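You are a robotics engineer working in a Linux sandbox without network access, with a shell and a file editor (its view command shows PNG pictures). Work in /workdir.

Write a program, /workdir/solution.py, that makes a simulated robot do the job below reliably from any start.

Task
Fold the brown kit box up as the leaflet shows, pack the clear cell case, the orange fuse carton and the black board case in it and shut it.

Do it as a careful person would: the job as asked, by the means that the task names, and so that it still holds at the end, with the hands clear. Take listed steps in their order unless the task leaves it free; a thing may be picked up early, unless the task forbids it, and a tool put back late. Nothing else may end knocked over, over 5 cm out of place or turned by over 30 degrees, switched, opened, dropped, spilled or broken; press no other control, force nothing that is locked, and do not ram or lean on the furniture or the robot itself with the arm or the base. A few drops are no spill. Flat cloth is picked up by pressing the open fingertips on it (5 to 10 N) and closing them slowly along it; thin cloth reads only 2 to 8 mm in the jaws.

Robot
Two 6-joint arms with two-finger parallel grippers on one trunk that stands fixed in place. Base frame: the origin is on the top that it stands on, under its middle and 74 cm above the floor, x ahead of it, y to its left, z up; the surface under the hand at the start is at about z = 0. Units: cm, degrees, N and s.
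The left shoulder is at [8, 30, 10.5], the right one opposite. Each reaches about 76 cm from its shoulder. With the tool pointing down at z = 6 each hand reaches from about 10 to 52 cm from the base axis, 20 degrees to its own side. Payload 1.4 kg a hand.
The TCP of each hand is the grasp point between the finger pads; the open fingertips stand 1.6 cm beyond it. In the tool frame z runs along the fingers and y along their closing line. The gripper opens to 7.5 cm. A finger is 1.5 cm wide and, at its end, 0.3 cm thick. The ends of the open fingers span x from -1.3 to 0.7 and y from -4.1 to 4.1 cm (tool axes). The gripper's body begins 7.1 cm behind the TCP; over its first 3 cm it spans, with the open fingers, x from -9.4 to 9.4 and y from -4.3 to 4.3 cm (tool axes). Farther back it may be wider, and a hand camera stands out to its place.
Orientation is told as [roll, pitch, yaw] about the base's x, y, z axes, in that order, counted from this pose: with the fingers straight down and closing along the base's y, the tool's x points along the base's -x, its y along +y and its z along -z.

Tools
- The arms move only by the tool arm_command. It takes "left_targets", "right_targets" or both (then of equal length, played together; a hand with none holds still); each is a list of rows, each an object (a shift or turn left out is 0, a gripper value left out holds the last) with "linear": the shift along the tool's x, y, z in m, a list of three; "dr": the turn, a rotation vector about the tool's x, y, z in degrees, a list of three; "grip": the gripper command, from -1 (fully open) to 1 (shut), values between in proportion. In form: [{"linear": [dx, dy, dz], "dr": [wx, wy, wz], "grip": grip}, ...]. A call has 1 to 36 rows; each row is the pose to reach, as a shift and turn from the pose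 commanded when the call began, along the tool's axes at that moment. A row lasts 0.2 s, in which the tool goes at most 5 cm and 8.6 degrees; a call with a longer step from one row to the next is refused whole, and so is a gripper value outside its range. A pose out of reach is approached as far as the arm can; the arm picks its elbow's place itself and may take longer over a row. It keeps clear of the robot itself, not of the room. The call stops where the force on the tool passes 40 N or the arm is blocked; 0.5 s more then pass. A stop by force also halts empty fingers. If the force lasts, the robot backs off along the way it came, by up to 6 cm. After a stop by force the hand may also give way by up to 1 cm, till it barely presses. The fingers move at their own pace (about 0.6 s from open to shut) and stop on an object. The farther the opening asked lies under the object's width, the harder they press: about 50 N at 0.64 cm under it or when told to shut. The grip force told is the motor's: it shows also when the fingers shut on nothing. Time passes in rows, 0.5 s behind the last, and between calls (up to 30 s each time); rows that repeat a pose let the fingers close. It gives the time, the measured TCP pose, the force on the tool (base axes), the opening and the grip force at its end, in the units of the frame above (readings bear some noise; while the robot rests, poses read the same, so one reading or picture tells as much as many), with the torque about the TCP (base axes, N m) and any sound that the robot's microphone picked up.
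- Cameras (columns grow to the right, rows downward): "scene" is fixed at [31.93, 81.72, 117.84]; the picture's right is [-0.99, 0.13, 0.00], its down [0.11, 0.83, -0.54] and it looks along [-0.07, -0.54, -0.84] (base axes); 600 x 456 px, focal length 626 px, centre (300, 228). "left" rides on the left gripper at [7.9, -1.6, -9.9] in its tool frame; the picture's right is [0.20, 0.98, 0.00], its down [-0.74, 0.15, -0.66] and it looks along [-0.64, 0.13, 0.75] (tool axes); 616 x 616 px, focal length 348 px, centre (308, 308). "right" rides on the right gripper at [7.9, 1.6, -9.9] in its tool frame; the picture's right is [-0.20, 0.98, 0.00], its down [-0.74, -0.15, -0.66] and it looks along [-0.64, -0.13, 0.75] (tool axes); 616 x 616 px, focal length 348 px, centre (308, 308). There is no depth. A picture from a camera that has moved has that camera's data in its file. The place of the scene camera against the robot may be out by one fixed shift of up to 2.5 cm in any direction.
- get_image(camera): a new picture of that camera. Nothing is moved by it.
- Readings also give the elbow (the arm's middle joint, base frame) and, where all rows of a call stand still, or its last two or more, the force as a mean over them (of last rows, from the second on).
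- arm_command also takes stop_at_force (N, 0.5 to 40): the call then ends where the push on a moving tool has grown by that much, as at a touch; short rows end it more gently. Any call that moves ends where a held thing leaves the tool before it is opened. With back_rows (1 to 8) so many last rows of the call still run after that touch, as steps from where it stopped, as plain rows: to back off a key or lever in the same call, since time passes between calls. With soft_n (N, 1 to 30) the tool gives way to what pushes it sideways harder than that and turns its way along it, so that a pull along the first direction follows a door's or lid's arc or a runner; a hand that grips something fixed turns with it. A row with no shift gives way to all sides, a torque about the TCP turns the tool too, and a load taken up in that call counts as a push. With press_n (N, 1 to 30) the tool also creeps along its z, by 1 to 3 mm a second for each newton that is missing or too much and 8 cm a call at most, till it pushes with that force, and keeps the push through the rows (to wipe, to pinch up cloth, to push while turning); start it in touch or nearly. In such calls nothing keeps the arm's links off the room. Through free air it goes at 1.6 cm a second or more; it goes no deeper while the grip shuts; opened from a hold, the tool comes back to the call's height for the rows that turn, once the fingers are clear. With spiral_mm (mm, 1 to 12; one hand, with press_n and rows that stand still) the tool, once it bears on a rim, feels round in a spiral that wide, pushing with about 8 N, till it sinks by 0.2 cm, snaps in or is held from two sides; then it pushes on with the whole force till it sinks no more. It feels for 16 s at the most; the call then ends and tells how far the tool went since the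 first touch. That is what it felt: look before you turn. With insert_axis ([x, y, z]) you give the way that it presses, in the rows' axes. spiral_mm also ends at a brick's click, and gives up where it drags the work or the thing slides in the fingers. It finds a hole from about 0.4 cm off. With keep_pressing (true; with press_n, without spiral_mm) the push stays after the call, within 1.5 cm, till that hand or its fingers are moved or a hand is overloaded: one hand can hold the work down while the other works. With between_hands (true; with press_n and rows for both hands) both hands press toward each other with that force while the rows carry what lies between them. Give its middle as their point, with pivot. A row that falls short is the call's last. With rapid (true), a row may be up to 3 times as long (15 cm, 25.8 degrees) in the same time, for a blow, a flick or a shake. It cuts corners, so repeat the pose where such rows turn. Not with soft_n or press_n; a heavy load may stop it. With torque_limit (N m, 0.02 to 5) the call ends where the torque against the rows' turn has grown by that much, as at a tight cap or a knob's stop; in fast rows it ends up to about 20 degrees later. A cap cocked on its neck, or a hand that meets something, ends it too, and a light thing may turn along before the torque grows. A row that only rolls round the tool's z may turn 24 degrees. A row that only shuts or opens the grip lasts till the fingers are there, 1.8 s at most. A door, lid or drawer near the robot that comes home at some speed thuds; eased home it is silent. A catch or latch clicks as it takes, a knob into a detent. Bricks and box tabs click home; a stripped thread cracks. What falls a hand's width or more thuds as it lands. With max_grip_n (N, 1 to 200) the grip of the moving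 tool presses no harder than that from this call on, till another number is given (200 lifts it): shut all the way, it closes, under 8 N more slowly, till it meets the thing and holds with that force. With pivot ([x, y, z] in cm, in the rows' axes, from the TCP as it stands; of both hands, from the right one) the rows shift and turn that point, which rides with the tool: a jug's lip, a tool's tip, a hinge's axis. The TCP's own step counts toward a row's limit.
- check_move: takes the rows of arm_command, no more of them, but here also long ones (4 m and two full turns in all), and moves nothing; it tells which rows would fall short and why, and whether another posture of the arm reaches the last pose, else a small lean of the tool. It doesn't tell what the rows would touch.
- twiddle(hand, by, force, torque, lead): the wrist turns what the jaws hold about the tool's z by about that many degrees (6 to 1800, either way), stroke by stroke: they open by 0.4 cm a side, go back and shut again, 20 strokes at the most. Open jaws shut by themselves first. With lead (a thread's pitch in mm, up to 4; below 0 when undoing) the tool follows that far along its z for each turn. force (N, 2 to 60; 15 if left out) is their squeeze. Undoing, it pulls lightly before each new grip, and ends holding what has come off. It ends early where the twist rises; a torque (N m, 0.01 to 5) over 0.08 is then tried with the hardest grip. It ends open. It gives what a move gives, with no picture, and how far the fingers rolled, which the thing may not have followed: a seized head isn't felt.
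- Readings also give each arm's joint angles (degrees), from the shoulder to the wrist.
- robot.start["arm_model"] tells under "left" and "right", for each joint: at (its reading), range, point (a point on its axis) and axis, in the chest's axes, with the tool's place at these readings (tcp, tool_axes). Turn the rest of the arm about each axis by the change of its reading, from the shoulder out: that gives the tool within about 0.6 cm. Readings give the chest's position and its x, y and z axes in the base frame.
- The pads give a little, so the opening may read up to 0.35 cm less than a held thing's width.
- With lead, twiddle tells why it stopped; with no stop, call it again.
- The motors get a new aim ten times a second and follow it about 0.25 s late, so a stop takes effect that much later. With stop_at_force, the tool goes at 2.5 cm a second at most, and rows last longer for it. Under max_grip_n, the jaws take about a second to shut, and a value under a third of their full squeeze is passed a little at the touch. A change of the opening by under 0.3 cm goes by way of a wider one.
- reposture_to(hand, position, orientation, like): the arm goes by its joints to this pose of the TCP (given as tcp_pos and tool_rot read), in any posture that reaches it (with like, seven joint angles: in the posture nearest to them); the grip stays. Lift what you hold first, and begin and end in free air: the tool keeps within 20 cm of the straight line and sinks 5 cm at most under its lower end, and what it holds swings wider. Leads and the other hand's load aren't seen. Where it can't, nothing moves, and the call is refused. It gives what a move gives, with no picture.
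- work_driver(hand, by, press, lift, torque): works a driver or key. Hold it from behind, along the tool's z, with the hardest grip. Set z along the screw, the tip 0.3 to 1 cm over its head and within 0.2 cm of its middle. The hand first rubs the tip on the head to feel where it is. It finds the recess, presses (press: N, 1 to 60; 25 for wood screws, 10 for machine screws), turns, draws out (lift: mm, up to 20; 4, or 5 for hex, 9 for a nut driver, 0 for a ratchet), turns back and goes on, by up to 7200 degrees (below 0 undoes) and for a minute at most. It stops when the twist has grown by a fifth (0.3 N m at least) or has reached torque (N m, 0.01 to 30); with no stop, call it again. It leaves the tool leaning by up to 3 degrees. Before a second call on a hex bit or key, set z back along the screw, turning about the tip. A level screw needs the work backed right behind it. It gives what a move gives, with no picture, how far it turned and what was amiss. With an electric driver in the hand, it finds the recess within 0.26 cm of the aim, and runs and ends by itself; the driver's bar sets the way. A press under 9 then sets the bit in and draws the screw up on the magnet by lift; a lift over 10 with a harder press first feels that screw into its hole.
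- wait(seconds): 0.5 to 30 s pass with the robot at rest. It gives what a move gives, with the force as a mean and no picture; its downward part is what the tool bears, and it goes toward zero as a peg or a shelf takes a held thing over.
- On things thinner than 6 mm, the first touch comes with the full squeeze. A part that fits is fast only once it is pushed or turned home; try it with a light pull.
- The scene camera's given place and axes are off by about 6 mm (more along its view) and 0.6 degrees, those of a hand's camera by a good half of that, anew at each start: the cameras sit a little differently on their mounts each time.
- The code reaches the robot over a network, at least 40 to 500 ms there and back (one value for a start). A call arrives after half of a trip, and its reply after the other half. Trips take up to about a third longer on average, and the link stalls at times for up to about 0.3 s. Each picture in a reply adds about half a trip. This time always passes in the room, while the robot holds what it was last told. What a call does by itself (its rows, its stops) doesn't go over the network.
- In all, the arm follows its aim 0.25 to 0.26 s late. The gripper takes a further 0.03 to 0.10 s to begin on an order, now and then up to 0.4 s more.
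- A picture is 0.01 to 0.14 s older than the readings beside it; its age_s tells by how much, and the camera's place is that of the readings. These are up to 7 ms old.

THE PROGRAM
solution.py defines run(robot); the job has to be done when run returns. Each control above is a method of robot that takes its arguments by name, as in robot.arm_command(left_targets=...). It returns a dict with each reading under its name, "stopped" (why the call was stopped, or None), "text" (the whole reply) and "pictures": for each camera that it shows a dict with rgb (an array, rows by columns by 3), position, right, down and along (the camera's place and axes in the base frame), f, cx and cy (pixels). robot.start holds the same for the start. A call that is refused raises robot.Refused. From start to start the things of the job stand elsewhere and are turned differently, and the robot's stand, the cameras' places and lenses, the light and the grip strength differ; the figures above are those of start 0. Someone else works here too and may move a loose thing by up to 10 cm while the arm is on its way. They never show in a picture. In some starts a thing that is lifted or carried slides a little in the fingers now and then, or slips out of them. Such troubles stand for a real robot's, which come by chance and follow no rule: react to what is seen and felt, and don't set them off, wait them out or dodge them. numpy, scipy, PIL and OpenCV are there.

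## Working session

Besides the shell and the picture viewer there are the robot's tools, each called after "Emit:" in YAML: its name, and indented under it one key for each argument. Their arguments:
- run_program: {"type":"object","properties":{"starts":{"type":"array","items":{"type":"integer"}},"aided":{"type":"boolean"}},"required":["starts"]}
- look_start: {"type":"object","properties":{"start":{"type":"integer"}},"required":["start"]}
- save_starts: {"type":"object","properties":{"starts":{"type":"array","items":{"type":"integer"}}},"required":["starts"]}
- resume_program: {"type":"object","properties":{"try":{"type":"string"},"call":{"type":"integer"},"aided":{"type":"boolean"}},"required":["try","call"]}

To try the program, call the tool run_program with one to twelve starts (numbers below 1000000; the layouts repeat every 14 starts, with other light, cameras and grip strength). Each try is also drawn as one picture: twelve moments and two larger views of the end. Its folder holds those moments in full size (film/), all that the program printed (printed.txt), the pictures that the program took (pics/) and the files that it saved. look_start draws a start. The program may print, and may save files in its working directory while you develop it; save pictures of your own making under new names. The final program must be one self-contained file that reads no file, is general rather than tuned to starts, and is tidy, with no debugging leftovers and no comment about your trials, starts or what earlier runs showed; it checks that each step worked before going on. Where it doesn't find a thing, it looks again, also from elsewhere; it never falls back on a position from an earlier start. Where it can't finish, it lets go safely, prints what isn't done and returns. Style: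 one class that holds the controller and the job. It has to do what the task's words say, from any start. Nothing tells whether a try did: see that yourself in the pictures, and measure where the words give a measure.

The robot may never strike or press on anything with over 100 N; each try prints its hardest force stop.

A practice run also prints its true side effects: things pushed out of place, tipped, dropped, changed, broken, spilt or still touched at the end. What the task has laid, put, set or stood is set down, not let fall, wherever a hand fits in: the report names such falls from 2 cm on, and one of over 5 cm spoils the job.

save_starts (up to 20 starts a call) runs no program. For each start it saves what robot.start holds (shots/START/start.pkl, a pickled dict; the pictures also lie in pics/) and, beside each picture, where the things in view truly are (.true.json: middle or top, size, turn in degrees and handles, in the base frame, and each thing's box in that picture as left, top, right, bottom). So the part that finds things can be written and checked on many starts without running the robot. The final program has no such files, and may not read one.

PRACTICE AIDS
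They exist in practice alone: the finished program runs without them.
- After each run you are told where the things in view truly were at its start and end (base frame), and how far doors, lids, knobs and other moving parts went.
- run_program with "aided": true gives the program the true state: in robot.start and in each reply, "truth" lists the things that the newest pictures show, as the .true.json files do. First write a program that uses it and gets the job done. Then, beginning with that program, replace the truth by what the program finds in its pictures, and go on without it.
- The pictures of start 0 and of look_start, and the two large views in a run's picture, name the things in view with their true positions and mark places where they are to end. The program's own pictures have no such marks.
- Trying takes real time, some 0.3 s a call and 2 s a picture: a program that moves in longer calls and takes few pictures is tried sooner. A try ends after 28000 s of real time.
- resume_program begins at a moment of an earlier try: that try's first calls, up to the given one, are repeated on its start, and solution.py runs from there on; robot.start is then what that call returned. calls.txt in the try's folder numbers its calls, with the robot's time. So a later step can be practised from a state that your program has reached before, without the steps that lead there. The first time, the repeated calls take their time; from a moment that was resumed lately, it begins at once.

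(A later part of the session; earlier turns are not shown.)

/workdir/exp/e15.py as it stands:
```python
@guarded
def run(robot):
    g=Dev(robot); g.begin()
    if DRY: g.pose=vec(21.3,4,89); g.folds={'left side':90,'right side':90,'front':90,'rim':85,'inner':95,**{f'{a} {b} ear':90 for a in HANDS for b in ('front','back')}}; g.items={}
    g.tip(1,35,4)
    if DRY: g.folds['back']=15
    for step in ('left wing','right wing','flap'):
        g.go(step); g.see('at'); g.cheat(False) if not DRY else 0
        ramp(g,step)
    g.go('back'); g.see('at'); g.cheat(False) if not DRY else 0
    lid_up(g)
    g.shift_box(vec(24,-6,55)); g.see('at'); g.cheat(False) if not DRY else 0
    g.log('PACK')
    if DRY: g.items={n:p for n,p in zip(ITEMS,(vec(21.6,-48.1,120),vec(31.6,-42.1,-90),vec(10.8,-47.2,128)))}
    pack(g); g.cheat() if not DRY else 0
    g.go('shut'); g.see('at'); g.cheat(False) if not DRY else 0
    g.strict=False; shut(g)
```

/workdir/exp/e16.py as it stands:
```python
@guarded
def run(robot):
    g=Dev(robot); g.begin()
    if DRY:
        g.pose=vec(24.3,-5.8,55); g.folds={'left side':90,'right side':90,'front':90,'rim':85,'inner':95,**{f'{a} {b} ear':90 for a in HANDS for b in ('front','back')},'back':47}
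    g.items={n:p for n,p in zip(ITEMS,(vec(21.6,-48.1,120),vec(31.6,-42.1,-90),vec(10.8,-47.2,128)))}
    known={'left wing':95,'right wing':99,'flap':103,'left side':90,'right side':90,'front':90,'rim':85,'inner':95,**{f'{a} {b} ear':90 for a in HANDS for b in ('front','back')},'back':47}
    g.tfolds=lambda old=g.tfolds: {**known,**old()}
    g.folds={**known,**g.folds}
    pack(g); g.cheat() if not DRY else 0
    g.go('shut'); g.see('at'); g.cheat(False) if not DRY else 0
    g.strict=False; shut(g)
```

```bash
cd /workdir; d=$(ls -d runs/* | tail -1); cut -c1-210 $d/log.txt | grep -vE 'found|slide|held|under|pressed|back [lr]| at ' | sed 's/| \(.*\) box\[.*/| \1/' | tail -n +6
```

```text
#17 t839 STATION left wing [22.  3. 45.]
#24 t854 PLAN left wing 1.9 left [16.1 13.5  5.4] 0 hold [16.1 -2.3  0.3] [ 0.2  0.4 -0.9]
#37 t880 half l [16.1  8.6  2.1] e[-0.  -0.5  0.2] F[-3.  8. -1.] w0.0 | 
#44 t887 swept l [15.9  8.7  0. ] e[-0.2  1.6 -1.2] F[2. 6. 6.] w0.0 | 
#50 t908 DONE LW=50 box[22.3  2.5 45. ]
#50 t908 STATION right wing [18.  3.  0.]
#57 t927 PLAN right wing 2.0 right [ 16.6 -13.5   5.6] 0 hold [16.1  2.3  0.3] [-0.  -0.2 -1. ]
#69 t944 half r [16.4 -8.1  2.4] e[0.3 0.9 0.5] F[-2. -7.  0.] w0.0 | RW=95
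#76 t951 swept r [15.9 -8.4  0.2] e[-0.2 -1.3 -1. ] F[ 0. -7.  5.] w0.0 | RW=87
#82 t970 DONE  box[17.7  3.4  0. ]
#82 t970 STATION flap [ 18.   9. -60.]
#90 t991 PLAN flap 1.9 right [26.9  0.5  5.6] 0 hold [17.1  0.   0.3] [ 0.4  0.2 -0.9]
#102 t1013 half r [21.5  0.5  2.3] e[-1.   0.4  0.4] F[ 7.  2. -2.] w0.0 | flap=104
#107 t1018 swept r [21.2  0.3  1.9] e[-0.2  0.2  0. ] F[6. 4. 4.] w0.0 | flap=118
#113 t1040 DONE  box[ 18.1   9.5 -60. ]
#113 t1040 STATION back [ 24.  18. -75.]
#120 t1068 PLAN back 1.5 right [23.6 -2.4  8. ] 0 hold [1.  4.  0.3] [ 0.6 -0.  -0.8]
#122 t1076 hold l [0.7 3.8 0.1] e[-0.3 -0.2 -0.2] F[ 2. -0. 18.] w0.0 | 
#126 t1084 raise r [16.3 -2.3 10.6] e[-0.4  0.   0.2] F[2. 2. 1.] w0.0 | back=42 lid=11
#128 t1087 raised r [ 4.4 -2.9 14.2] e[-0.6  0.1  0.3] F[ 6. -3. -3.] w0.0 l [0.7 3.8 0.2] e[-0.3 -0.2 -0.1] F[-0.  1. 19.] w0.0 | back=91
#134 t1106 DONE back=47 lid=1 box[ 24.2  18.3 -75. ]
#145 t1132 PACK
#153 t1157 packed clear cell case | 
#160 t1176 packed orange fuse carton | 
#173 t1210 packed black board case | 
#176 t1214 PLAN shut 0.7 right [18.2 -2.  13.2] 1 hold [-1.   5.   2.6] [ 0.3 -0.5 -0.8]
#178 t1223 hold l [-1.2  5.2  2.2] e[-0.2  0.2 -0.4] F[-2.  0. 13.] w0.0 | 
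#182 t1233 drawn r [-0.6 -2.  11. ] e[-0.7 -0.  -0.8] F[6. 0. 3.] w5.1 l [-1.2  5.2  2.2] e[-0.2  0.2 -0.4] F[-1. -0. 14.] w0.0 | back=91 RBE=91 lid=30
#186 t1247 swung r [-3.6 -2.2  8.3] e[ 0.9 -0.2  0.7] F[-2. -0. -0.] w6.0 | lid=49 flap=66
#188 t1253 stopper l [ 6.8 -2.   2.3] e[-0.   0.   0.2] F[ 1. -1.  1.] w0.0 | flap=70
#190 t1255 cradle r [ 0.2 -2.2 10.5] e[ 4.1 -0.2  2.4] F[ 2. -2.  7.] w3.6 | back=77 RBE=90 lid=39 flap=99
#192 t1257 tuck 0.0 lag -3.9 -1.9 r [ 0.5 -2.3 10.4] e[ 3.9 -0.3  2.7] F[5. 3. 6.] w2.8 l [ 4.8 -1.7  2.7] e[-1.9  0.3  0.7] F[2. 0. 0.] w0.0 | flap=115
#194 t1258 tuck -3.9 lag -3.5 -1.6 r [ 0.1 -2.4 10.2] e[ 3.5 -0.4  2.6] F[ 3. -1.  3.] w2.8 l [ 5.2 -1.8  2.6] e[-1.6  0.2  0.5] F[-0.  2.  1.] w0.0 | back=79
#196 t1260 tuck -4.0 lag -3.5 -1.6 r [ 0.1 -2.4 10.2] e[ 3.5 -0.4  2.6] F[4. 0. 5.] w2.8 l [ 5.2 -1.8  2.6] e[-1.6  0.2  0.5] F[-0.  2.  1.] w0.0 | 
#199 t1261 tuck -4.0 lag -3.2 -1.6 r [-0.5 -2.4  9.8] e[ 3.2 -0.4  3. ] F[4. 1. 5.] w2.8 l [ 5.2 -1.8  2.6] e[-1.6  0.2  0.5] F[0. 2. 1.] w0.0 | lid=44
#201 t1263 tuck -4.0 lag -3.1 -1.6 r [-0.8 -2.4  9.2] e[ 3.1 -0.4  3.3] F[4. 1. 6.] w2.8 l [ 5.2 -1.8  2.6] e[-1.6  0.2  0.5] F[ 0.  1. -0.] w0.0 | lid=50
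#203 t1264 tuck -4.0 lag -2.9 -1.6 r [-1.1 -2.5  8.8] e[ 2.9 -0.5  3.6] F[3. 2. 8.] w2.8 l [ 5.2 -1.8  2.6] e[-1.6  0.2  0.5] F[-1.  1.  0.] w0.0 | back=76 lid=56
#206 t1267 eased r [-0.9 -2.4  8.5] e[ 3.3 -0.4  3.3] F[-2. -0.  6.] w3.0 | back=71 lid=58 flap=110
#208 t1269 press r [ 2.1 -2.6  9.5] e[ 6.4 -0.6  3.8] F[-1. -0.  8.] w3.0 | back=49 lid=64
#210 t1271 press r [-1.  -2.4  5.6] e[ 2.6 -0.4  0.5] F[-0. -1.  3.] w1.1 | back=1 lid=94 flap=167
#212 t1273 press r [-1.2 -2.3  5.4] e[ 2.  -0.3  1.1] F[ 1. -1. 13.] w0.5 | lid=92 flap=172
#216 t1283 off r [-2.9 -2.1  8.6] e[ 0.2 -0.1 -0.4] F[-2. -1. -5.] w0.5 | back=36 lid=49
#220 t1310 end | back=-0 lid=-1
```

```bash
cd /workdir; ls; wc -l src/* dev/* exp/e15.py exp/e16.py
```

```text
build.py
dev
exp
pics
runs
shots
solution.py
src
start0
tab.py
    178 src/00_head.py
    368 src/05_box.py
    261 src/10_motion.py
    152 src/20_plans.py
    140 src/40_shift.py
    109 dev/D9.pkl
    539 dev/E9.pkl
      0 dev/__pycache__
     94 dev/bound.pkl
      5 dev/build.sh
      0 dev/cal9_left.pkl
      0 dev/cal9_right.pkl
     31 dev/dry.py
     51 dev/flat.py
     36 dev/kin.py
      7 dev/kp.py
     18 dev/load.py
     15 dev/mont.py
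     54 dev/ops.py
    316 dev/ramp_old.py
     66 dev/rig.py
     83 dev/rig2.py
      9 dev/scan.py
     31 dev/show.py
     17 dev/st.py
     21 dev/t1.py
     64 dev/t2.py
     28 dev/t3.py
     30 dev/t4.py
     14 dev/t5.py
    166 dev/tail.py
    132 dev/tail_ramp.py
     22 dev/top.py
     19 dev/why.py
     17 exp/e15.py
     12 exp/e16.py
   3105 total
```

```bash
cd /workdir; cat src/00_head.py src/05_box.py
```

```text
"""Folds the kit box, packs the three things and shuts the lid.

Lengths are in cm, angles in degrees, forces in N. The box frame has its origin in the middle of the
box's floor, X toward the lid and Y to the left of that.
"""
from collections import namedtuple
from itertools import product

import cv2
import numpy as np
from scipy import ndimage
from scipy.optimize import least_squares
from scipy.spatial.transform import Rotation

X, Y, Z = np.eye(3)
HANDS = ('left', 'right')
SIDE = {'left': 1, 'right': -1}
OTHER = {'left': 'right', 'right': 'left'}

# ---------------------------------------------------------------- the arms
JOINTS = [0, 1, 3, 4, 5, 6]
LIMITS = np.array([[-148, -88, 2, -88, 2, -118], [173, 118, 175, 88, 178, 118]], float)
STIFFNESS = np.array([80, 80, 80, 10, 10, 10.])          # N m per radian
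FRICTION = np.array([.25, .65, .4, .55, .5, .45])         # degrees that a moving joint trails its aim
SWING = np.array([1, 1, 1, .6, .6, .4])                   # how much a degree of each joint moves the hand
DOWN = np.diag([-1., 1, -1])
TIP = np.array([0, 0, 1.6])
OPEN = 7.5
SLACK = .3                                                # play between the motors' readings and loaded fingertips
HOVER = 3.2 * Z
PARKED = np.array([0, -42, 95, 78, 90, 0.])

# Balls round the links: link number, place in the link's axes, radius.
BALLS = np.array([
    [0, 0, 0, -2, 4.5], [1, 0, 0, 0, 4.5], [1, 0, 0, 7, 3.5], [1, 0, 0, 13, 3.5], [1, 0, 0, 20, 3.8],
    [2, 0, 0, 0, 5], [2, 5, 0, 5, 4.4], [2, 11, 0, 6, 3.3], [2, 17, 0, 6, 3.3], [3, 0, 0, 0, 3.8],
    [3, 5.5, 0, -7.4, 4.6], [4, 0, 0, 0, 3.6], [5, -4.4, 0, -13, 3.6],
    [5, -1.8, 2.2, -8.4, 2.7], [5, -1.8, -2.2, -8.4, 2.7], [5, -6.8, 2.2, -8.4, 2.7], [5, -6.8, -2.2, -8.4, 2.7],
    [5, 3.8, -.9, -11.5, 1.3], [5, 8.4, -1.6, -10.4, 2.3],
    [5, -1.6, 1, -4.5, 2.3], [5, -1.6, -1, -4.5, 2.3], [5, -6, 1, -5, 2.1], [5, -6, -1, -5, 2.1],
    [5, -1.2, .3, -1.4, 1.7], [5, -1.2, -.3, -1.4, 1.7], [5, 0, .1, .8, .8], [5, 0, -.1, .8, .8]])
FEET = np.array([(6, 30 * s + y, 2.6) for s in (1, -1) for y in (-7.3, -3.6, 3.6, 7.3)])      # balls round the arms' base plates
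WRIST, CAMERA, FINGERS = 9, 17, 19                        # first ball of each group

# One point of a hand's way: fingertips' middle, tool axes, opening, force to exert, and which finger exerts it.
Way = namedtuple('Way', 'tip axes width force finger', defaults=(0., np.zeros(3), 0))


def vec(*values):
    return np.array(values, float)


def unit(v):
    return v / np.linalg.norm(v, axis=-1, keepdims=True)


def cos(degrees):
    return np.cos(np.radians(degrees))


def sin(degrees):
    return np.sin(np.radians(degrees))


def wrap(degrees):
    return (degrees + 180) % 360 - 180


def heading(degrees):
    return vec(cos(degrees), sin(degrees), 0)


def apply(R, v):
    return (R @ np.asarray(v, float)[..., None])[..., 0]


def inverse(R):
    return np.swapaxes(R, -1, -2)


def about(axis, degrees):
    """Turn about a unit axis; degrees may be an array."""
    K = np.cross(np.eye(3), axis)
    a = np.radians(np.asarray(degrees, float))[..., None, None]
    return np.eye(3) + np.sin(a) * K + (1 - np.cos(a)) * (K @ K)


def spin(rotation_vector):
    angle = np.linalg.norm(rotation_vector)
    return about(np.asarray(rotation_vector) / angle, angle) if angle > 1e-12 else np.eye(3)


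def spin_of(R):
    return Rotation.from_matrix(R).as_rotvec(degrees=True)


def tool_axes(along, closing):
    """Axes of a tool whose fingers point along one line and close as nearly as may be along another."""
    z = unit(along)
    y = unit(closing - z * (closing @ z))
    return np.array([np.cross(y, z), y, z]).T


def links(hand, q):
    """Origins and axes of the six links for joint angles q; the last is the TCP with the tool's axes."""
    side, q = SIDE[hand], np.asarray(q, float)
    R = [about(Z, -side * q[..., 0])]
    for axis, angle in ((Y, q[..., 1]), (Y, q[..., 2] - 90), (Y, q[..., 3] - 90), (X, side * (q[..., 4] - 90))):
        R.append(R[-1] @ about(axis, angle))
    R.append(R[-1] @ about(Z, side * q[..., 5]) @ DOWN)
    p = [vec(6, 30 * side, 6.4) + 0 * R[0][..., 0]]
    for k, step in ((0, (2, 0, 4.1)), (1, (0, 0, 26.4)), (2, (24.5, 0, 6)), (3, (0, 0, -7.4)), (5, (4.4, 0, 16.6))):
        p.append(p[-1] + R[k] @ vec(*step))
    return np.stack(p, -2), np.stack(R, -3)


def joint_angles(hand, tcp, axes):
    """Joint angles for a pose of the TCP, and the cm by which it lies inside the arm's reach."""
    side = SIDE[hand]
    wrist = tcp - axes @ vec(4.4, 0, 16.6) - vec(6, 30 * side, 10.5)
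    azimuth = np.degrees(np.arctan2(wrist[..., 1], wrist[..., 0]))
    M = about(Z, -azimuth) @ axes @ DOWN
    pitch = np.degrees(np.arctan2(M[..., 0, 2], M[..., 2, 2]))
    sway = -np.degrees(np.arcsin(np.clip(M[..., 1, 2], -1, 1)))
    roll = np.degrees(np.arctan2(M[..., 1, 0], M[..., 1, 1]))
    out = np.hypot(wrist[..., 0], wrist[..., 1]) - 2 + 7.4 * sin(pitch)
    up = wrist[..., 2] + 7.4 * cos(pitch)
    upper, fore = 26.4, np.hypot(24.5, 6)
    bend = np.arccos(np.clip((out ** 2 + up ** 2 - upper ** 2 - fore ** 2) / (2 * upper * fore), -1, 1))
    shoulder = np.degrees(np.arctan2(out, up) - np.arctan2(fore * np.sin(bend), upper + fore * np.cos(bend)))
    elbow = np.degrees(bend + np.arctan2(6, 24.5))
    nod = wrap(pitch + 180 - shoulder - elbow)
    q = np.stack([-side * azimuth, shoulder, elbow, nod, 90 + side * sway, side * roll], -1)
    return q, upper + fore - np.hypot(out, up)


def joint_torques(hand, p, R, point, force):
    """Torques (N m) of a force at a point of the tool about the six joints."""
    side = SIDE[hand]
    axes = np.stack([-side * R[..., 0, :, 2], R[..., 1, :, 1], R[..., 2, :, 1], R[..., 3, :, 1],
                     side * R[..., 4, :, 0], side * R[..., 4, :, 2]], -2)
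    arms = point[..., None, :] - p[..., [0, 1, 2, 3, 4, 4], :]
    return np.sum(axes * np.cross(arms, np.asarray(force, float)[..., None, :]), -1) / 100


def weight_torques(hand, q):
    p, R = links(hand, q)
    total = 0
    for link, kg in enumerate((1.2, 1., .45, .4), 1):
        middle = (p[..., link, :] + p[..., min(link + 1, 4), :]) / 2
        total = total + joint_torques(hand, p, R, middle, -9.81 * kg * Z) * (np.arange(6) <= link)
    return total + joint_torques(hand, p, R, p[..., 5, :] + R[..., 5, :, :] @ vec(-4.4, 0, -9.5), -9.81 * .7 * Z)


def balls(hand, q, width):
    """Middles of the balls that stand for an arm."""
    p, R = links(hand, q)
    link = BALLS[:, 0].astype(int)
    local = np.broadcast_to(BALLS[:, 1:4], np.shape(q)[:-1] + (len(BALLS), 3)).copy()
    local[..., CAMERA:FINGERS, 1] *= SIDE[hand]
    local[..., FINGERS:, 1] += np.sign(BALLS[FINGERS:, 2]) * np.asarray(width, float)[..., None] / 2
    return p[..., link, :] + apply(R[..., link, :, :], local)


def gaps(a, radii_a, b, radii_b):
    """Least gap between two sets of balls."""
    squares = (a ** 2).sum(-1)[..., None] + (b ** 2).sum(-1)[..., None, :] - 2 * a @ inverse(b)
    return (np.sqrt(np.maximum(squares, 0)) - radii_a[:, None] - radii_b).min((-1, -2))


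def block(middle, yaw, size, slope=0.):
    """Planes of an upright block standing on the table; its -Y face may lean back by slope."""
    R = about(Z, yaw)
    normals = np.array([R @ X, -R @ X, R @ Y, R @ (-Y * cos(slope) + Z * sin(slope)), Z])
    foot = vec(middle[0], middle[1], 0)
    points = foot + np.array([R @ X * size[0], -R @ X * size[0], R @ Y * size[1], -R @ Y * size[1], 2 * Z * size[2]]) / 2
    return normals, np.sum(normals * points, 1)


# ---------------------------------------------------------------- the box
CARD = .3
Panel = namedtuple('Panel', 'parent hinge outward outline')


def both_halves(half):
    return half + [(x, -y) for x, y in half[::-1]]


def cut_panels():
    """The blank as it lies flat: each panel with its parent, a point of its crease, the way it runs on, its outline."""
    panels = {'floor': (None, (0, 0), X, both_halves([(6.4, 9.15), (-6.4, 9.15)])),
              'front': ('floor', (-6.4, 0), -X, both_halves([(-6.4, 9.15), (-10.33, 9.15)])),
              'rim': ('front', (-10.33, 0), -X, both_halves([(-10.33, 8.87), (-11.02, 8.86)])),
              'inner': ('rim', (-11.02, 0), -X, both_halves([(-11.02, 8.86), (-14.57, 8.59), (-14.58, 6.9), (-14.87, 6.7),
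                                                             (-14.87, 3.5), (-14.58, 3.3)])),
              'back': ('floor', (6.4, 0), X, both_halves([(10.3, 8.95), (6.4, 8.95)])),
              'lid': ('back', (10.3, 0), X, both_halves([(22.13, 8.7), (10.3, 8.7)])),
              'flap': ('lid', (22.13, 0), X, both_halves([(25.15, 7.04), (22.13, 8.17)]))}
    for name, s in SIDE.items():
        def flip(points):
            return [(x, y * s) for x, y in points[::s]]
        side = name + ' side'
        panels[side] = ('floor', (0, 9.15 * s), Y * s, flip([(6.05, 9.15), (6.05, 13.03), (-6.05, 13.03), (-6.05, 9.15)]))
        panels[name + ' front ear'] = (side, (-6.05, 11 * s), -X, flip(
            [(-6.05, 9.45), (-6.05, 12.83), (-8.96, 12.83), (-11, 11.82), (-11, 9.45)]))
        panels[name + ' back ear'] = (side, (6.05, 11 * s), X, flip(
            [(10.8, 9.45), (10.8, 11.81), (8.76, 12.82), (6.05, 12.82), (6.05, 9.45)]))
        panels[name + ' wing'] = ('lid', (17.3, 8.7 * s), Y * s, flip(
            [(21.44, 8.7), (20.27, 11.76), (14.37, 11.76), (12.78, 10.96), (11.44, 9.92), (10.84, 8.7)]))
    return {name: Panel(parent, vec(*hinge, CARD / 2), outward, np.array([(x, y, CARD / 2) for x, y in outline]))
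            for name, (parent, hinge, outward, outline) in panels.items()}


PANELS = cut_panels()


def frame_of(pose):
    """Axes and origin of something that lies on the table at (x, y, yaw)."""
    return about(Z, pose[2]), vec(pose[0], pose[1], 0)


def panel_frames(pose, folds):
    """For each panel, the turn and shift that take it from the flat blank to its place."""
    frames = {'floor': frame_of(pose)}
    for name, panel in PANELS.items():
        if panel.parent:
            R, t = frames[panel.parent]
            fold = about(np.cross(panel.outward, Z), folds.get(name, 0.))
            frames[name] = R @ fold, t + R @ (panel.hinge - fold @ panel.hinge)
    return frames


def spread(outline, step):
    """Points along a flat outline and over its inside."""
    points = [a + (b - a) * k for a, b in zip(outline, np.roll(outline, -1, 0))
              for k in np.arange(0, 1, 1 / np.ceil(np.linalg.norm(b - a) / step))]
    low, high = outline.min(0), outline.max(0)
    contour = outline[:, :2].astype(np.float32)
    points += [vec(x, y, low[2]) for x in np.arange(low[0] + step, high[0], step)
               for y in np.arange(low[1] + step, high[1], step) if cv2.pointPolygonTest(contour, (x, y), True) > step / 3]
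    return np.array(points)


PANEL_POINTS = {name: spread(panel.outline, 1.8) for name, panel in PANELS.items()}


def box_points(pose, folds, without=()):
    return np.vstack([PANEL_POINTS[name] @ R.T + t for name, (R, t) in panel_frames(pose, folds).items()
                      if name not in without])


def placed(ways, pose):
    """Ways given in the box frame, in the robot's frame."""
    R, t = frame_of(pose)
    return [w._replace(tip=R @ w.tip + t, axes=R @ w.axes, force=R @ w.force) for w in ways]


def stacked(ways):
    """The fields of a list of ways as arrays."""
    return Way(*(np.array(field, float) for field in zip(*ways)))


def between(start, ways, step, turn=6., newtons=3.):
    """The ways with as many points between them as keep each row within a step, a turn and a change of force."""
    rows = []
    for end in ways:
        rotation = spin_of(inverse(start.axes) @ end.axes)
        count = max(np.linalg.norm(end.tip - start.tip) / step, np.linalg.norm(rotation) / turn,
                    np.linalg.norm(end.force - start.force) / newtons, abs(end.width - start.width) / 1.5)
        count = max(1, int(np.ceil(count - 1e-6)))
        for k in np.arange(1, count + 1) / count:
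            rows.append(Way(start.tip + (end.tip - start.tip) * k, start.axes @ spin(rotation * k),
                            start.width + (end.width - start.width) * k,
                            start.force + (end.force - start.force) * k, end.finger))
        start = end
    return rows


def pad(point, push, finger, tilt=4., width=OPEN, force=np.zeros(3), lean=0.):
    """The pose that has the end of one finger's inner face at a point, facing the way of the push."""
    across = push * cos(tilt) + Z * sin(tilt)
    axes = about(across, lean) @ tool_axes(push * sin(tilt) - Z * cos(tilt), -finger * across)
    return Way(point + across * width / 2, axes, width, force, finger)


def leaning(azimuth, lean, roll):
    """Axes of a tool whose wrist stands off toward an azimuth, rolled about its fingers."""
    return about(Z, azimuth) @ about(Y, lean) @ about(Z, roll) @ DOWN


def arc(hinge, push, angle, radius):
    """A point of a panel that has been raised by an angle from lying flat against the push."""
    return hinge + (Z * sin(angle) - push * cos(angle)) * radius


def normal(push, angle):
    """The way in which such a panel moves on."""
    return push * sin(angle) + Z * cos(angle)


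def prise_ways(hinge, push, length, squeeze, finger):
    """Raises a flat panel a little, by the friction of a finger that is pushed hard against its edge."""
    def at(angle, beyond=0., height=-.15, force=0 * Z):
        return pad(arc(hinge, push, angle, length + beyond) + height * Z, push, finger, 7, 4.5, force)

    return {'down': [at(0, 1.4, 3), at(0, 1.2, .5), at(0, 1, force=-8 * Z)],
            'bite': [at(0, force=.4 * squeeze * push - 11 * Z), at(0, force=squeeze * push - 9 * Z), at(0, force=squeeze * push - 2 * Z)],
            'lift': [at(a, force=squeeze * (min(.3, a / 50) * normal(push, a) - arc(0, push, a - 6, 1))) for a in range(9, 40, 3)],
            'let go': [at(24, force=5 * push), at(24), at(20, 1.4)]}


def crease_ways(hinge, push, length, angle, finger):
    """Sweeps a panel that stands a little off the table over to an angle, and follows it back to its rest."""
    def at(a, force=0 * Z, clear=0.):
        point = arc(hinge, push, a, length - 1) - .15 * normal(push, a)
        if a < 88:
            point = arc(hinge, push, a, length) - Z - .15 * push
        return pad(np.maximum(point - clear * push, vec(-99, -99, .15)), push, finger, 10, 4.5, force)

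    sweep = [at(45, 9 * push + Z)]
    sweep += [at(a, 4.5 * normal(push, a) + 1.5 * push) for a in np.arange(60, angle - 10, 15)]
    sweep += [at(angle, 8 * normal(push, angle))] * 3
    back = [at(a, clear=.4) for a in (*np.arange(angle - 20, 85, -20), 70)]
    return {'sweep': sweep, 'back': back + [back[-1]._replace(tip=back[-1].tip + 5 * Z)]}


def finger_end(depth):
    """Corners of the shut fingers' last cm, from the tip, in the tool's axes."""
    return np.array([(x, s * (.25 + .17 * d), -d) for d in (0, depth) for x in (.7, -.4 - .9 * d) for s in (1, -1)])


def ear_ways(side, end, lean, leaning_to, heel):
    """Leads an ear round its upright crease with the shut fingertips, then sets the side upright again.

    Directions are told as the ear's angle at which its outer face looks that way; heel is a first and a last one.
    Gives None unless the very tips touch the ear at first: a touch higher up would push the side over instead.
    """
    def outside(a):
        return side * Y * cos(a) + end * X * sin(a)

    def axes_at(a):
        return about(np.cross(Z, outside(leaning_to)), lean) @ tool_axes(-Z, np.cross(Z, outside(np.interp(a, (0, 150), heel))))

    def reach(a, depth):
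        return (-finger_end(depth) @ axes_at(a).T @ outside(a)).max()

    def at(a, clear=0., newtons=0., above=0.):
        height = np.interp(a, (0, 70), (.9, 2.2))
        tip = vec(6.05 * end, 9.45 * side, height + above) + 3.4 * outside(a + 90)
        return Way(tip + (.15 + clear + reach(a, 3.3 - height)) * outside(a), axes_at(a), 0., -newtons * outside(a))

    def beside(clear, height, newtons=0.):
        return Way(vec(4 * end, (9.3 + reach(0, 1) + clear) * side, height), axes_at(0), 0., -newtons * side * Y)

    if any((-finger_end(1)[4:] @ axes_at(a).T @ outside(a)).max() > reach(a, 0) - .06 for a in (-10, 10, 30)):
        return None
    return {'down': [at(-40, 1, above=4), at(-40, 1)],
            'sweep': [at(a, newtons=1.2) for a in (-25, -5, 15, 35, 55, 75, 95, 115, 135, 148)],
            'back': [at(a, .3) for a in (125, 100, 75)] + [at(75, .3, above=3)],
            'square': [beside(1.3, 5.2), beside(1.3, 2.8), beside(-.15, 2.8, 1.5), beside(1, 2.8), beside(1, 5.2)]}


def side_grip(side, x, closing, lean):
    """The jaws round a standing side."""
    return Way(vec(x, 9.4 * side, 1.3), about(Y, lean) @ tool_axes(-Z, closing * Y), 3.5)


def tipped(end, angle):
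    """Turn and shift that tip the box over the crease of its front (-1) or back (1) wall."""
    R, hinge = about(Y, end * angle), vec(6.4 * end, 0, .15)
    return R, hinge - R @ hinge


def chain_ways(hinge, push, reach, finger, angles):
    """Raises a row of panels whose end is a little off the table through some angles."""
    def at(a):
        overlap, tilt = np.interp(a, (14, 32, 50, 70), (1.6, 2, 2.2, 2.1)), np.interp(a, (50, 70, 90), (20, 12, 0))
        tip = arc(hinge, push, a, reach) - overlap * Z if a < 70 else arc(hinge, push, a, reach - overlap)
        return pad(tip - .15 * push, push, finger, tilt, 4.5, 26 / reach * unit(push + normal(push, a)))

    return {'under': [pad(arc(hinge, push, 0, reach + 1) + h * Z, push, finger, 20, 4.5) for h in (3.5, .15)],
            'raise': [at(a) for a in angles]}


def roll_ways(y, finger):
    """Starts the rim's first crease, rolls the inner wall over the ears and pushes its foot home."""
    upright, foot = pad(0, X, finger, 0).axes, vec(-6.4, y, .15)

    def pinching(front, newtons=0., width=0.):
        return Way(arc(foot, X, front, 3.93) + .25 * Z, upright, width, -newtons * normal(X, front))

    def pressing(x, z, force=0 * Z, tilt=0., width=4.):
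        return pad(vec(x, y, z), -X, -finger, tilt, width, force)

    def clinching(tilt, newtons):
        return pressing(-5.5, 1.15, -newtons * Z, tilt, 1.1 + .03 * tilt)._replace(width=0.)

    def rolling(front, rim, inner, newtons, slant=0., tilt=0.):
        angle = front + rim + inner
        x, _, z = arc(foot, X, front, 3.93) + arc(0, X, front + rim, .69) + arc(0, X, angle, 2.9) - .15 * normal(X, angle)
        return pressing(x - .25 * (angle < 180), z, newtons * normal(X, angle + slant), tilt)

    return {'pinch': [pinching(90, width=2.)] + [pinching(90)] * 2,
            'bend': [pinching(a, n) for a, n in ((70, 0), (50, 3), (28, 6), (8, 6))],
            'behind': [pinching(45), pinching(45, width=4.)] + [pressing(x, z) for x, z in ((-7, 8.3), (-14, 8.3), (-14, 4.2))],
            'roll': [rolling(20, 42, 0, 0), rolling(38, 44, 0, 1), rolling(55, 46, 0, 2), rolling(72, 48, 0, 3), rolling(86, 52, 3, 3.5), rolling(90, 64, 8, 5)],
            'tuck': [rolling(90, 74, 16, 7.5, 10), rolling(90, 78, 35, 8.5, 10, 3), rolling(90, 80, 55, 8, 0, 6),
                     rolling(90, 84, 75, 8, -10, 7)],
            'near': [pressing(-4.6, 1.2, -7 * X, 4, 2.4)] * 2,
            'clinch': [clinching(0, 0)] * 4,
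            'latch': [clinching(tilt, 8) for tilt in (0, 7, 12, 17, 22)],
            'off': [pressing(-5, 1.2, tilt=8, width=3.)] * 2 + [pressing(-4.8, 6)]}


def slanted(push, lean, roll, sway=0.):
    """Axes of a tool whose wrist trails a push by lean and stands to one side of it by sway."""
    return about(push, sway) @ leaning(np.degrees(np.arctan2(-push[1], -push[0])), lean, roll)


def touching(point, push, axes, depth, force):
    """The shut fingers, at some depth from their tip, against a point."""
    along = axes[:, 2]
    facing = unit(push - along * (push @ along))
    return Way(point + depth * along - facing * (finger_end(depth)[4:] @ axes.T @ facing).max(), axes, 0., force)


def pushing(end, push, angle, axes, overlap, force=0 * Z):
    """The shut fingers against the outer face of a raised panel, reaching over its end by overlap."""
    outside = -normal(push, angle)
    depth = overlap if axes[:, 2] @ outside > -.1 else 0.
    return touching(end + .15 * outside - (overlap - depth) * arc(0, push, angle, 1), push, axes, depth, force)


def ramp_ways(hinge, push, length, angle, newtons, roll, sway):
    """Sets the fingers as a ramp under a wing or flap of the raised lid, and sweeps it over once the lid is flat."""
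    def at(a, force=0 * Z, shift=0 * Z):
        axes = slanted(push, np.interp(a, (40, 110), (34 if roll else 28, 18)), roll, sway)
        way = pushing(arc(hinge, push, a, length), push, a, axes, np.interp(a, (45, 75, 130), (1.7, 1.3, .9)), force)
        sunk = max(.3 - (way.tip + finger_end(1) @ axes.T)[:, 2].min(), 0) * (a < 90)
        return way._replace(tip=way.tip + shift + sunk * Z)

    return {'under': [at(38, shift=-2.8 * push + 5 * Z), at(38, shift=-2.8 * push), at(38)],
            'sweep': [at(a, newtons * normal(push, max(a, 78))) for a in (*range(45, angle - 8, 15), angle, angle, angle)],
            'back': [at(a, shift=-.4 * push) for a in (*range(angle - 20, 85, -20), 75)] + [at(75, shift=5 * Z - push)]}


def lid_end(y, angle):
    """A point of the flap's crease; the lid turns first about the back wall's foot and then about its top."""
    return arc(vec(6.4, y, .15), -X, min(angle, 90), 3.9) + arc(0, -X, angle, 11.83)


def back_ways(y, roll, sway):
    """Raises the back wall by the lid's end."""
    def at(a, newtons=0., shift=0 * Z):
        way = pushing(lid_end(y, a), -X, a, slanted(-X, np.interp(a, (20, 90), (20, 12)), roll, sway), 1.8, newtons * normal(-X, a))
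        return way._replace(tip=way.tip + shift)

    return {'under': [at(10, shift=1.8 * X + 7 * Z), at(10, shift=1.8 * X)],
            'raise': [at(10, 1)] + [at(a, 2) for a in (22, 35, 50, 65, 80, 92, 100)],
            'back': [at(a, shift=.5 * X) for a in (90, 75, 60, 45)] + [at(42, shift=2 * X + 5 * Z)]}


def shut_ways(y, finger, sway):
    """Draws the lid over with one finger, tucks the flap in with the other and presses the lid home."""
    def on_lid(a, lean):
        inward = arc(0, -X, max(a, 90 + lean), 1)
        return lid_end(y, a) - np.interp(a, (50, 130), (1.8, 2.3)) * inward - .2 * normal(-X, a)

    def at(a, lean, forward=0., down=0., shift=0 * Z, width=5.):
        return pad(on_lid(a, lean) + shift, -X, finger, -lean, width, -forward * X - down * Z, sway)

    def tucking(a, flap, newtons):
        x, _, z = on_lid(a, 0) - (lid_end(y, a) + arc(0, -X, a + flap, 1.7) - .15 * normal(-X, a + flap))
        return at(a, np.degrees(np.arctan2(z, x)), -newtons, 1.5 + newtons / 5, width=np.hypot(x, z))

    return {'behind': [at(42, 12, shift=2 * X + 5 * Z), at(42, 12, shift=1.5 * X)],
            'draw': [at(47, 12), at(62, 15, 1, -.5), at(75, 20, 1.5), at(90, 22, 2, 1), at(104, 22, 2, 2.5), at(116, 22, 1.5, 3)],
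            'swing': [at(130, 22, 1, 3), at(143, 20, .5, 2.5), at(154, 18, 0, 1.5)],
            'fold': [tucking(155, 70, 0), tucking(156, 112, 7)],
            'tuck': [tucking(a, 112, 7) for a in (161, 166, 170)],
            'press': [at(170, 28, 0, 3, width=2.8), at(170, 5, 0, 4, width=2.8), at(175, 0, 0, 5, width=1.), at(180, 0, 0, 6, width=0.)]}


def stoppers(y):
    """Ways in which the shut fingertips can stand against the back wall."""
    return [touching(vec(6.55, y, 2.2), -X, leaning(azimuth, lean, roll), 0., -7 * X)
            for azimuth, lean in ((0, 18), (0, 30), (40, 22), (-40, 22), (40, 35), (-40, 35), (60, 38), (-60, 38))
            for roll in range(0, 360, 30)]


def holds(points, newtons, pull=0 * Z, height=CARD):
    """Ways in which the shut fingertips can press on some points of the card."""
    return [Way(vec(point[0], point[1], height), leaning(azimuth, lean, roll), 0., pull - newtons * Z)
            for point in points for lean in (12, 25, 38) for azimuth in range(0, 360, 30) for roll in range(0, 360, 45)]


# Ways to hold the box (stacked), the standing card to keep clear of, and the stages that the hold lasts for.
Hold = namedtuple('Hold', 'ways card stages', defaults=(None,))


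class Trouble(Exception):
    """A step cannot be done."""


# ---------------------------------------------------------------- the things to pack
Item = namedtuple('Item', 'size slot')                    # length, width, height; its Y in the box
ITEMS = {'clear cell case': Item(vec(7.4, 4.4, 2.3), 5.),
         'orange fuse carton': Item(vec(7.2, 3.2, 2.8), 0.),
         'black board case': Item(vec(7.7, 4.5, 2.2), -5.)}


def item_points(name, pose):
    """Points on the top of a thing that lies at (x, y, yaw)."""
    R, t = frame_of(pose)
    return np.array([(x, y, 1) for x in (-.5, -.17, .17, .5) for y in (-.5, 0, .5)]) * ITEMS[name].size @ R.T + t


def glide(corners, pivot, step=1.5, turn=5.):
    """Poses (x, y, yaw) along straight legs, turning about a point that lies on the thing's X axis."""
    corners = np.array([(*(vec(x, y, 0) + pivot * heading(yaw))[:2], yaw) for x, y, yaw in corners])
    poses = np.vstack([corners[:1]] + [
        np.linspace(a, b, 2 + int(max(np.linalg.norm((b - a)[:2]) / step, abs(b - a)[2] / turn)))[1:]
        for a, b in zip(corners, corners[1:])])
    return poses - pivot * np.c_[cos(poses[:, 2]), sin(poses[:, 2]), 0 * poses[:, 2]]


def round_the_base(hand, start, end):
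    """Three poses between two others, on an arc that keeps well off an arm's base."""
    base, k = vec(6, 30 * SIDE[hand], 0), vec(.25, .5, .75)
    x, y, yaw = (np.array([start, end]) - base).T
    radius, azimuth, yaw = (a + (b - a) * k for a, b in (np.hypot(x, y), np.arctan2(y, x), yaw))
    radius = np.maximum(radius, 23)
    return base + np.c_[radius * np.cos(azimuth), radius * np.sin(azimuth), yaw]


def riding(way, poses):
    """A way that is fixed to a thing, at each of the thing's poses."""
    R, ones = about(Z, poses[:, 2]), np.ones(len(poses))
    return Way(R @ way.tip + poses * vec(1, 1, 0), R @ way.axes, way.width * ones, R @ way.force, way.finger * ones)


def pose_held(hand, grip):
    """The pose of a thing, from the pose of the hand and of its grip on the thing."""
    R = hand.axes @ grip.axes.T
    yaw = np.degrees(np.arctan2(R[1, 0] - R[0, 1], R[0, 0] + R[1, 1]))
    return vec(*(hand.tip - about(Z, yaw) @ grip.tip)[:2], yaw)
```

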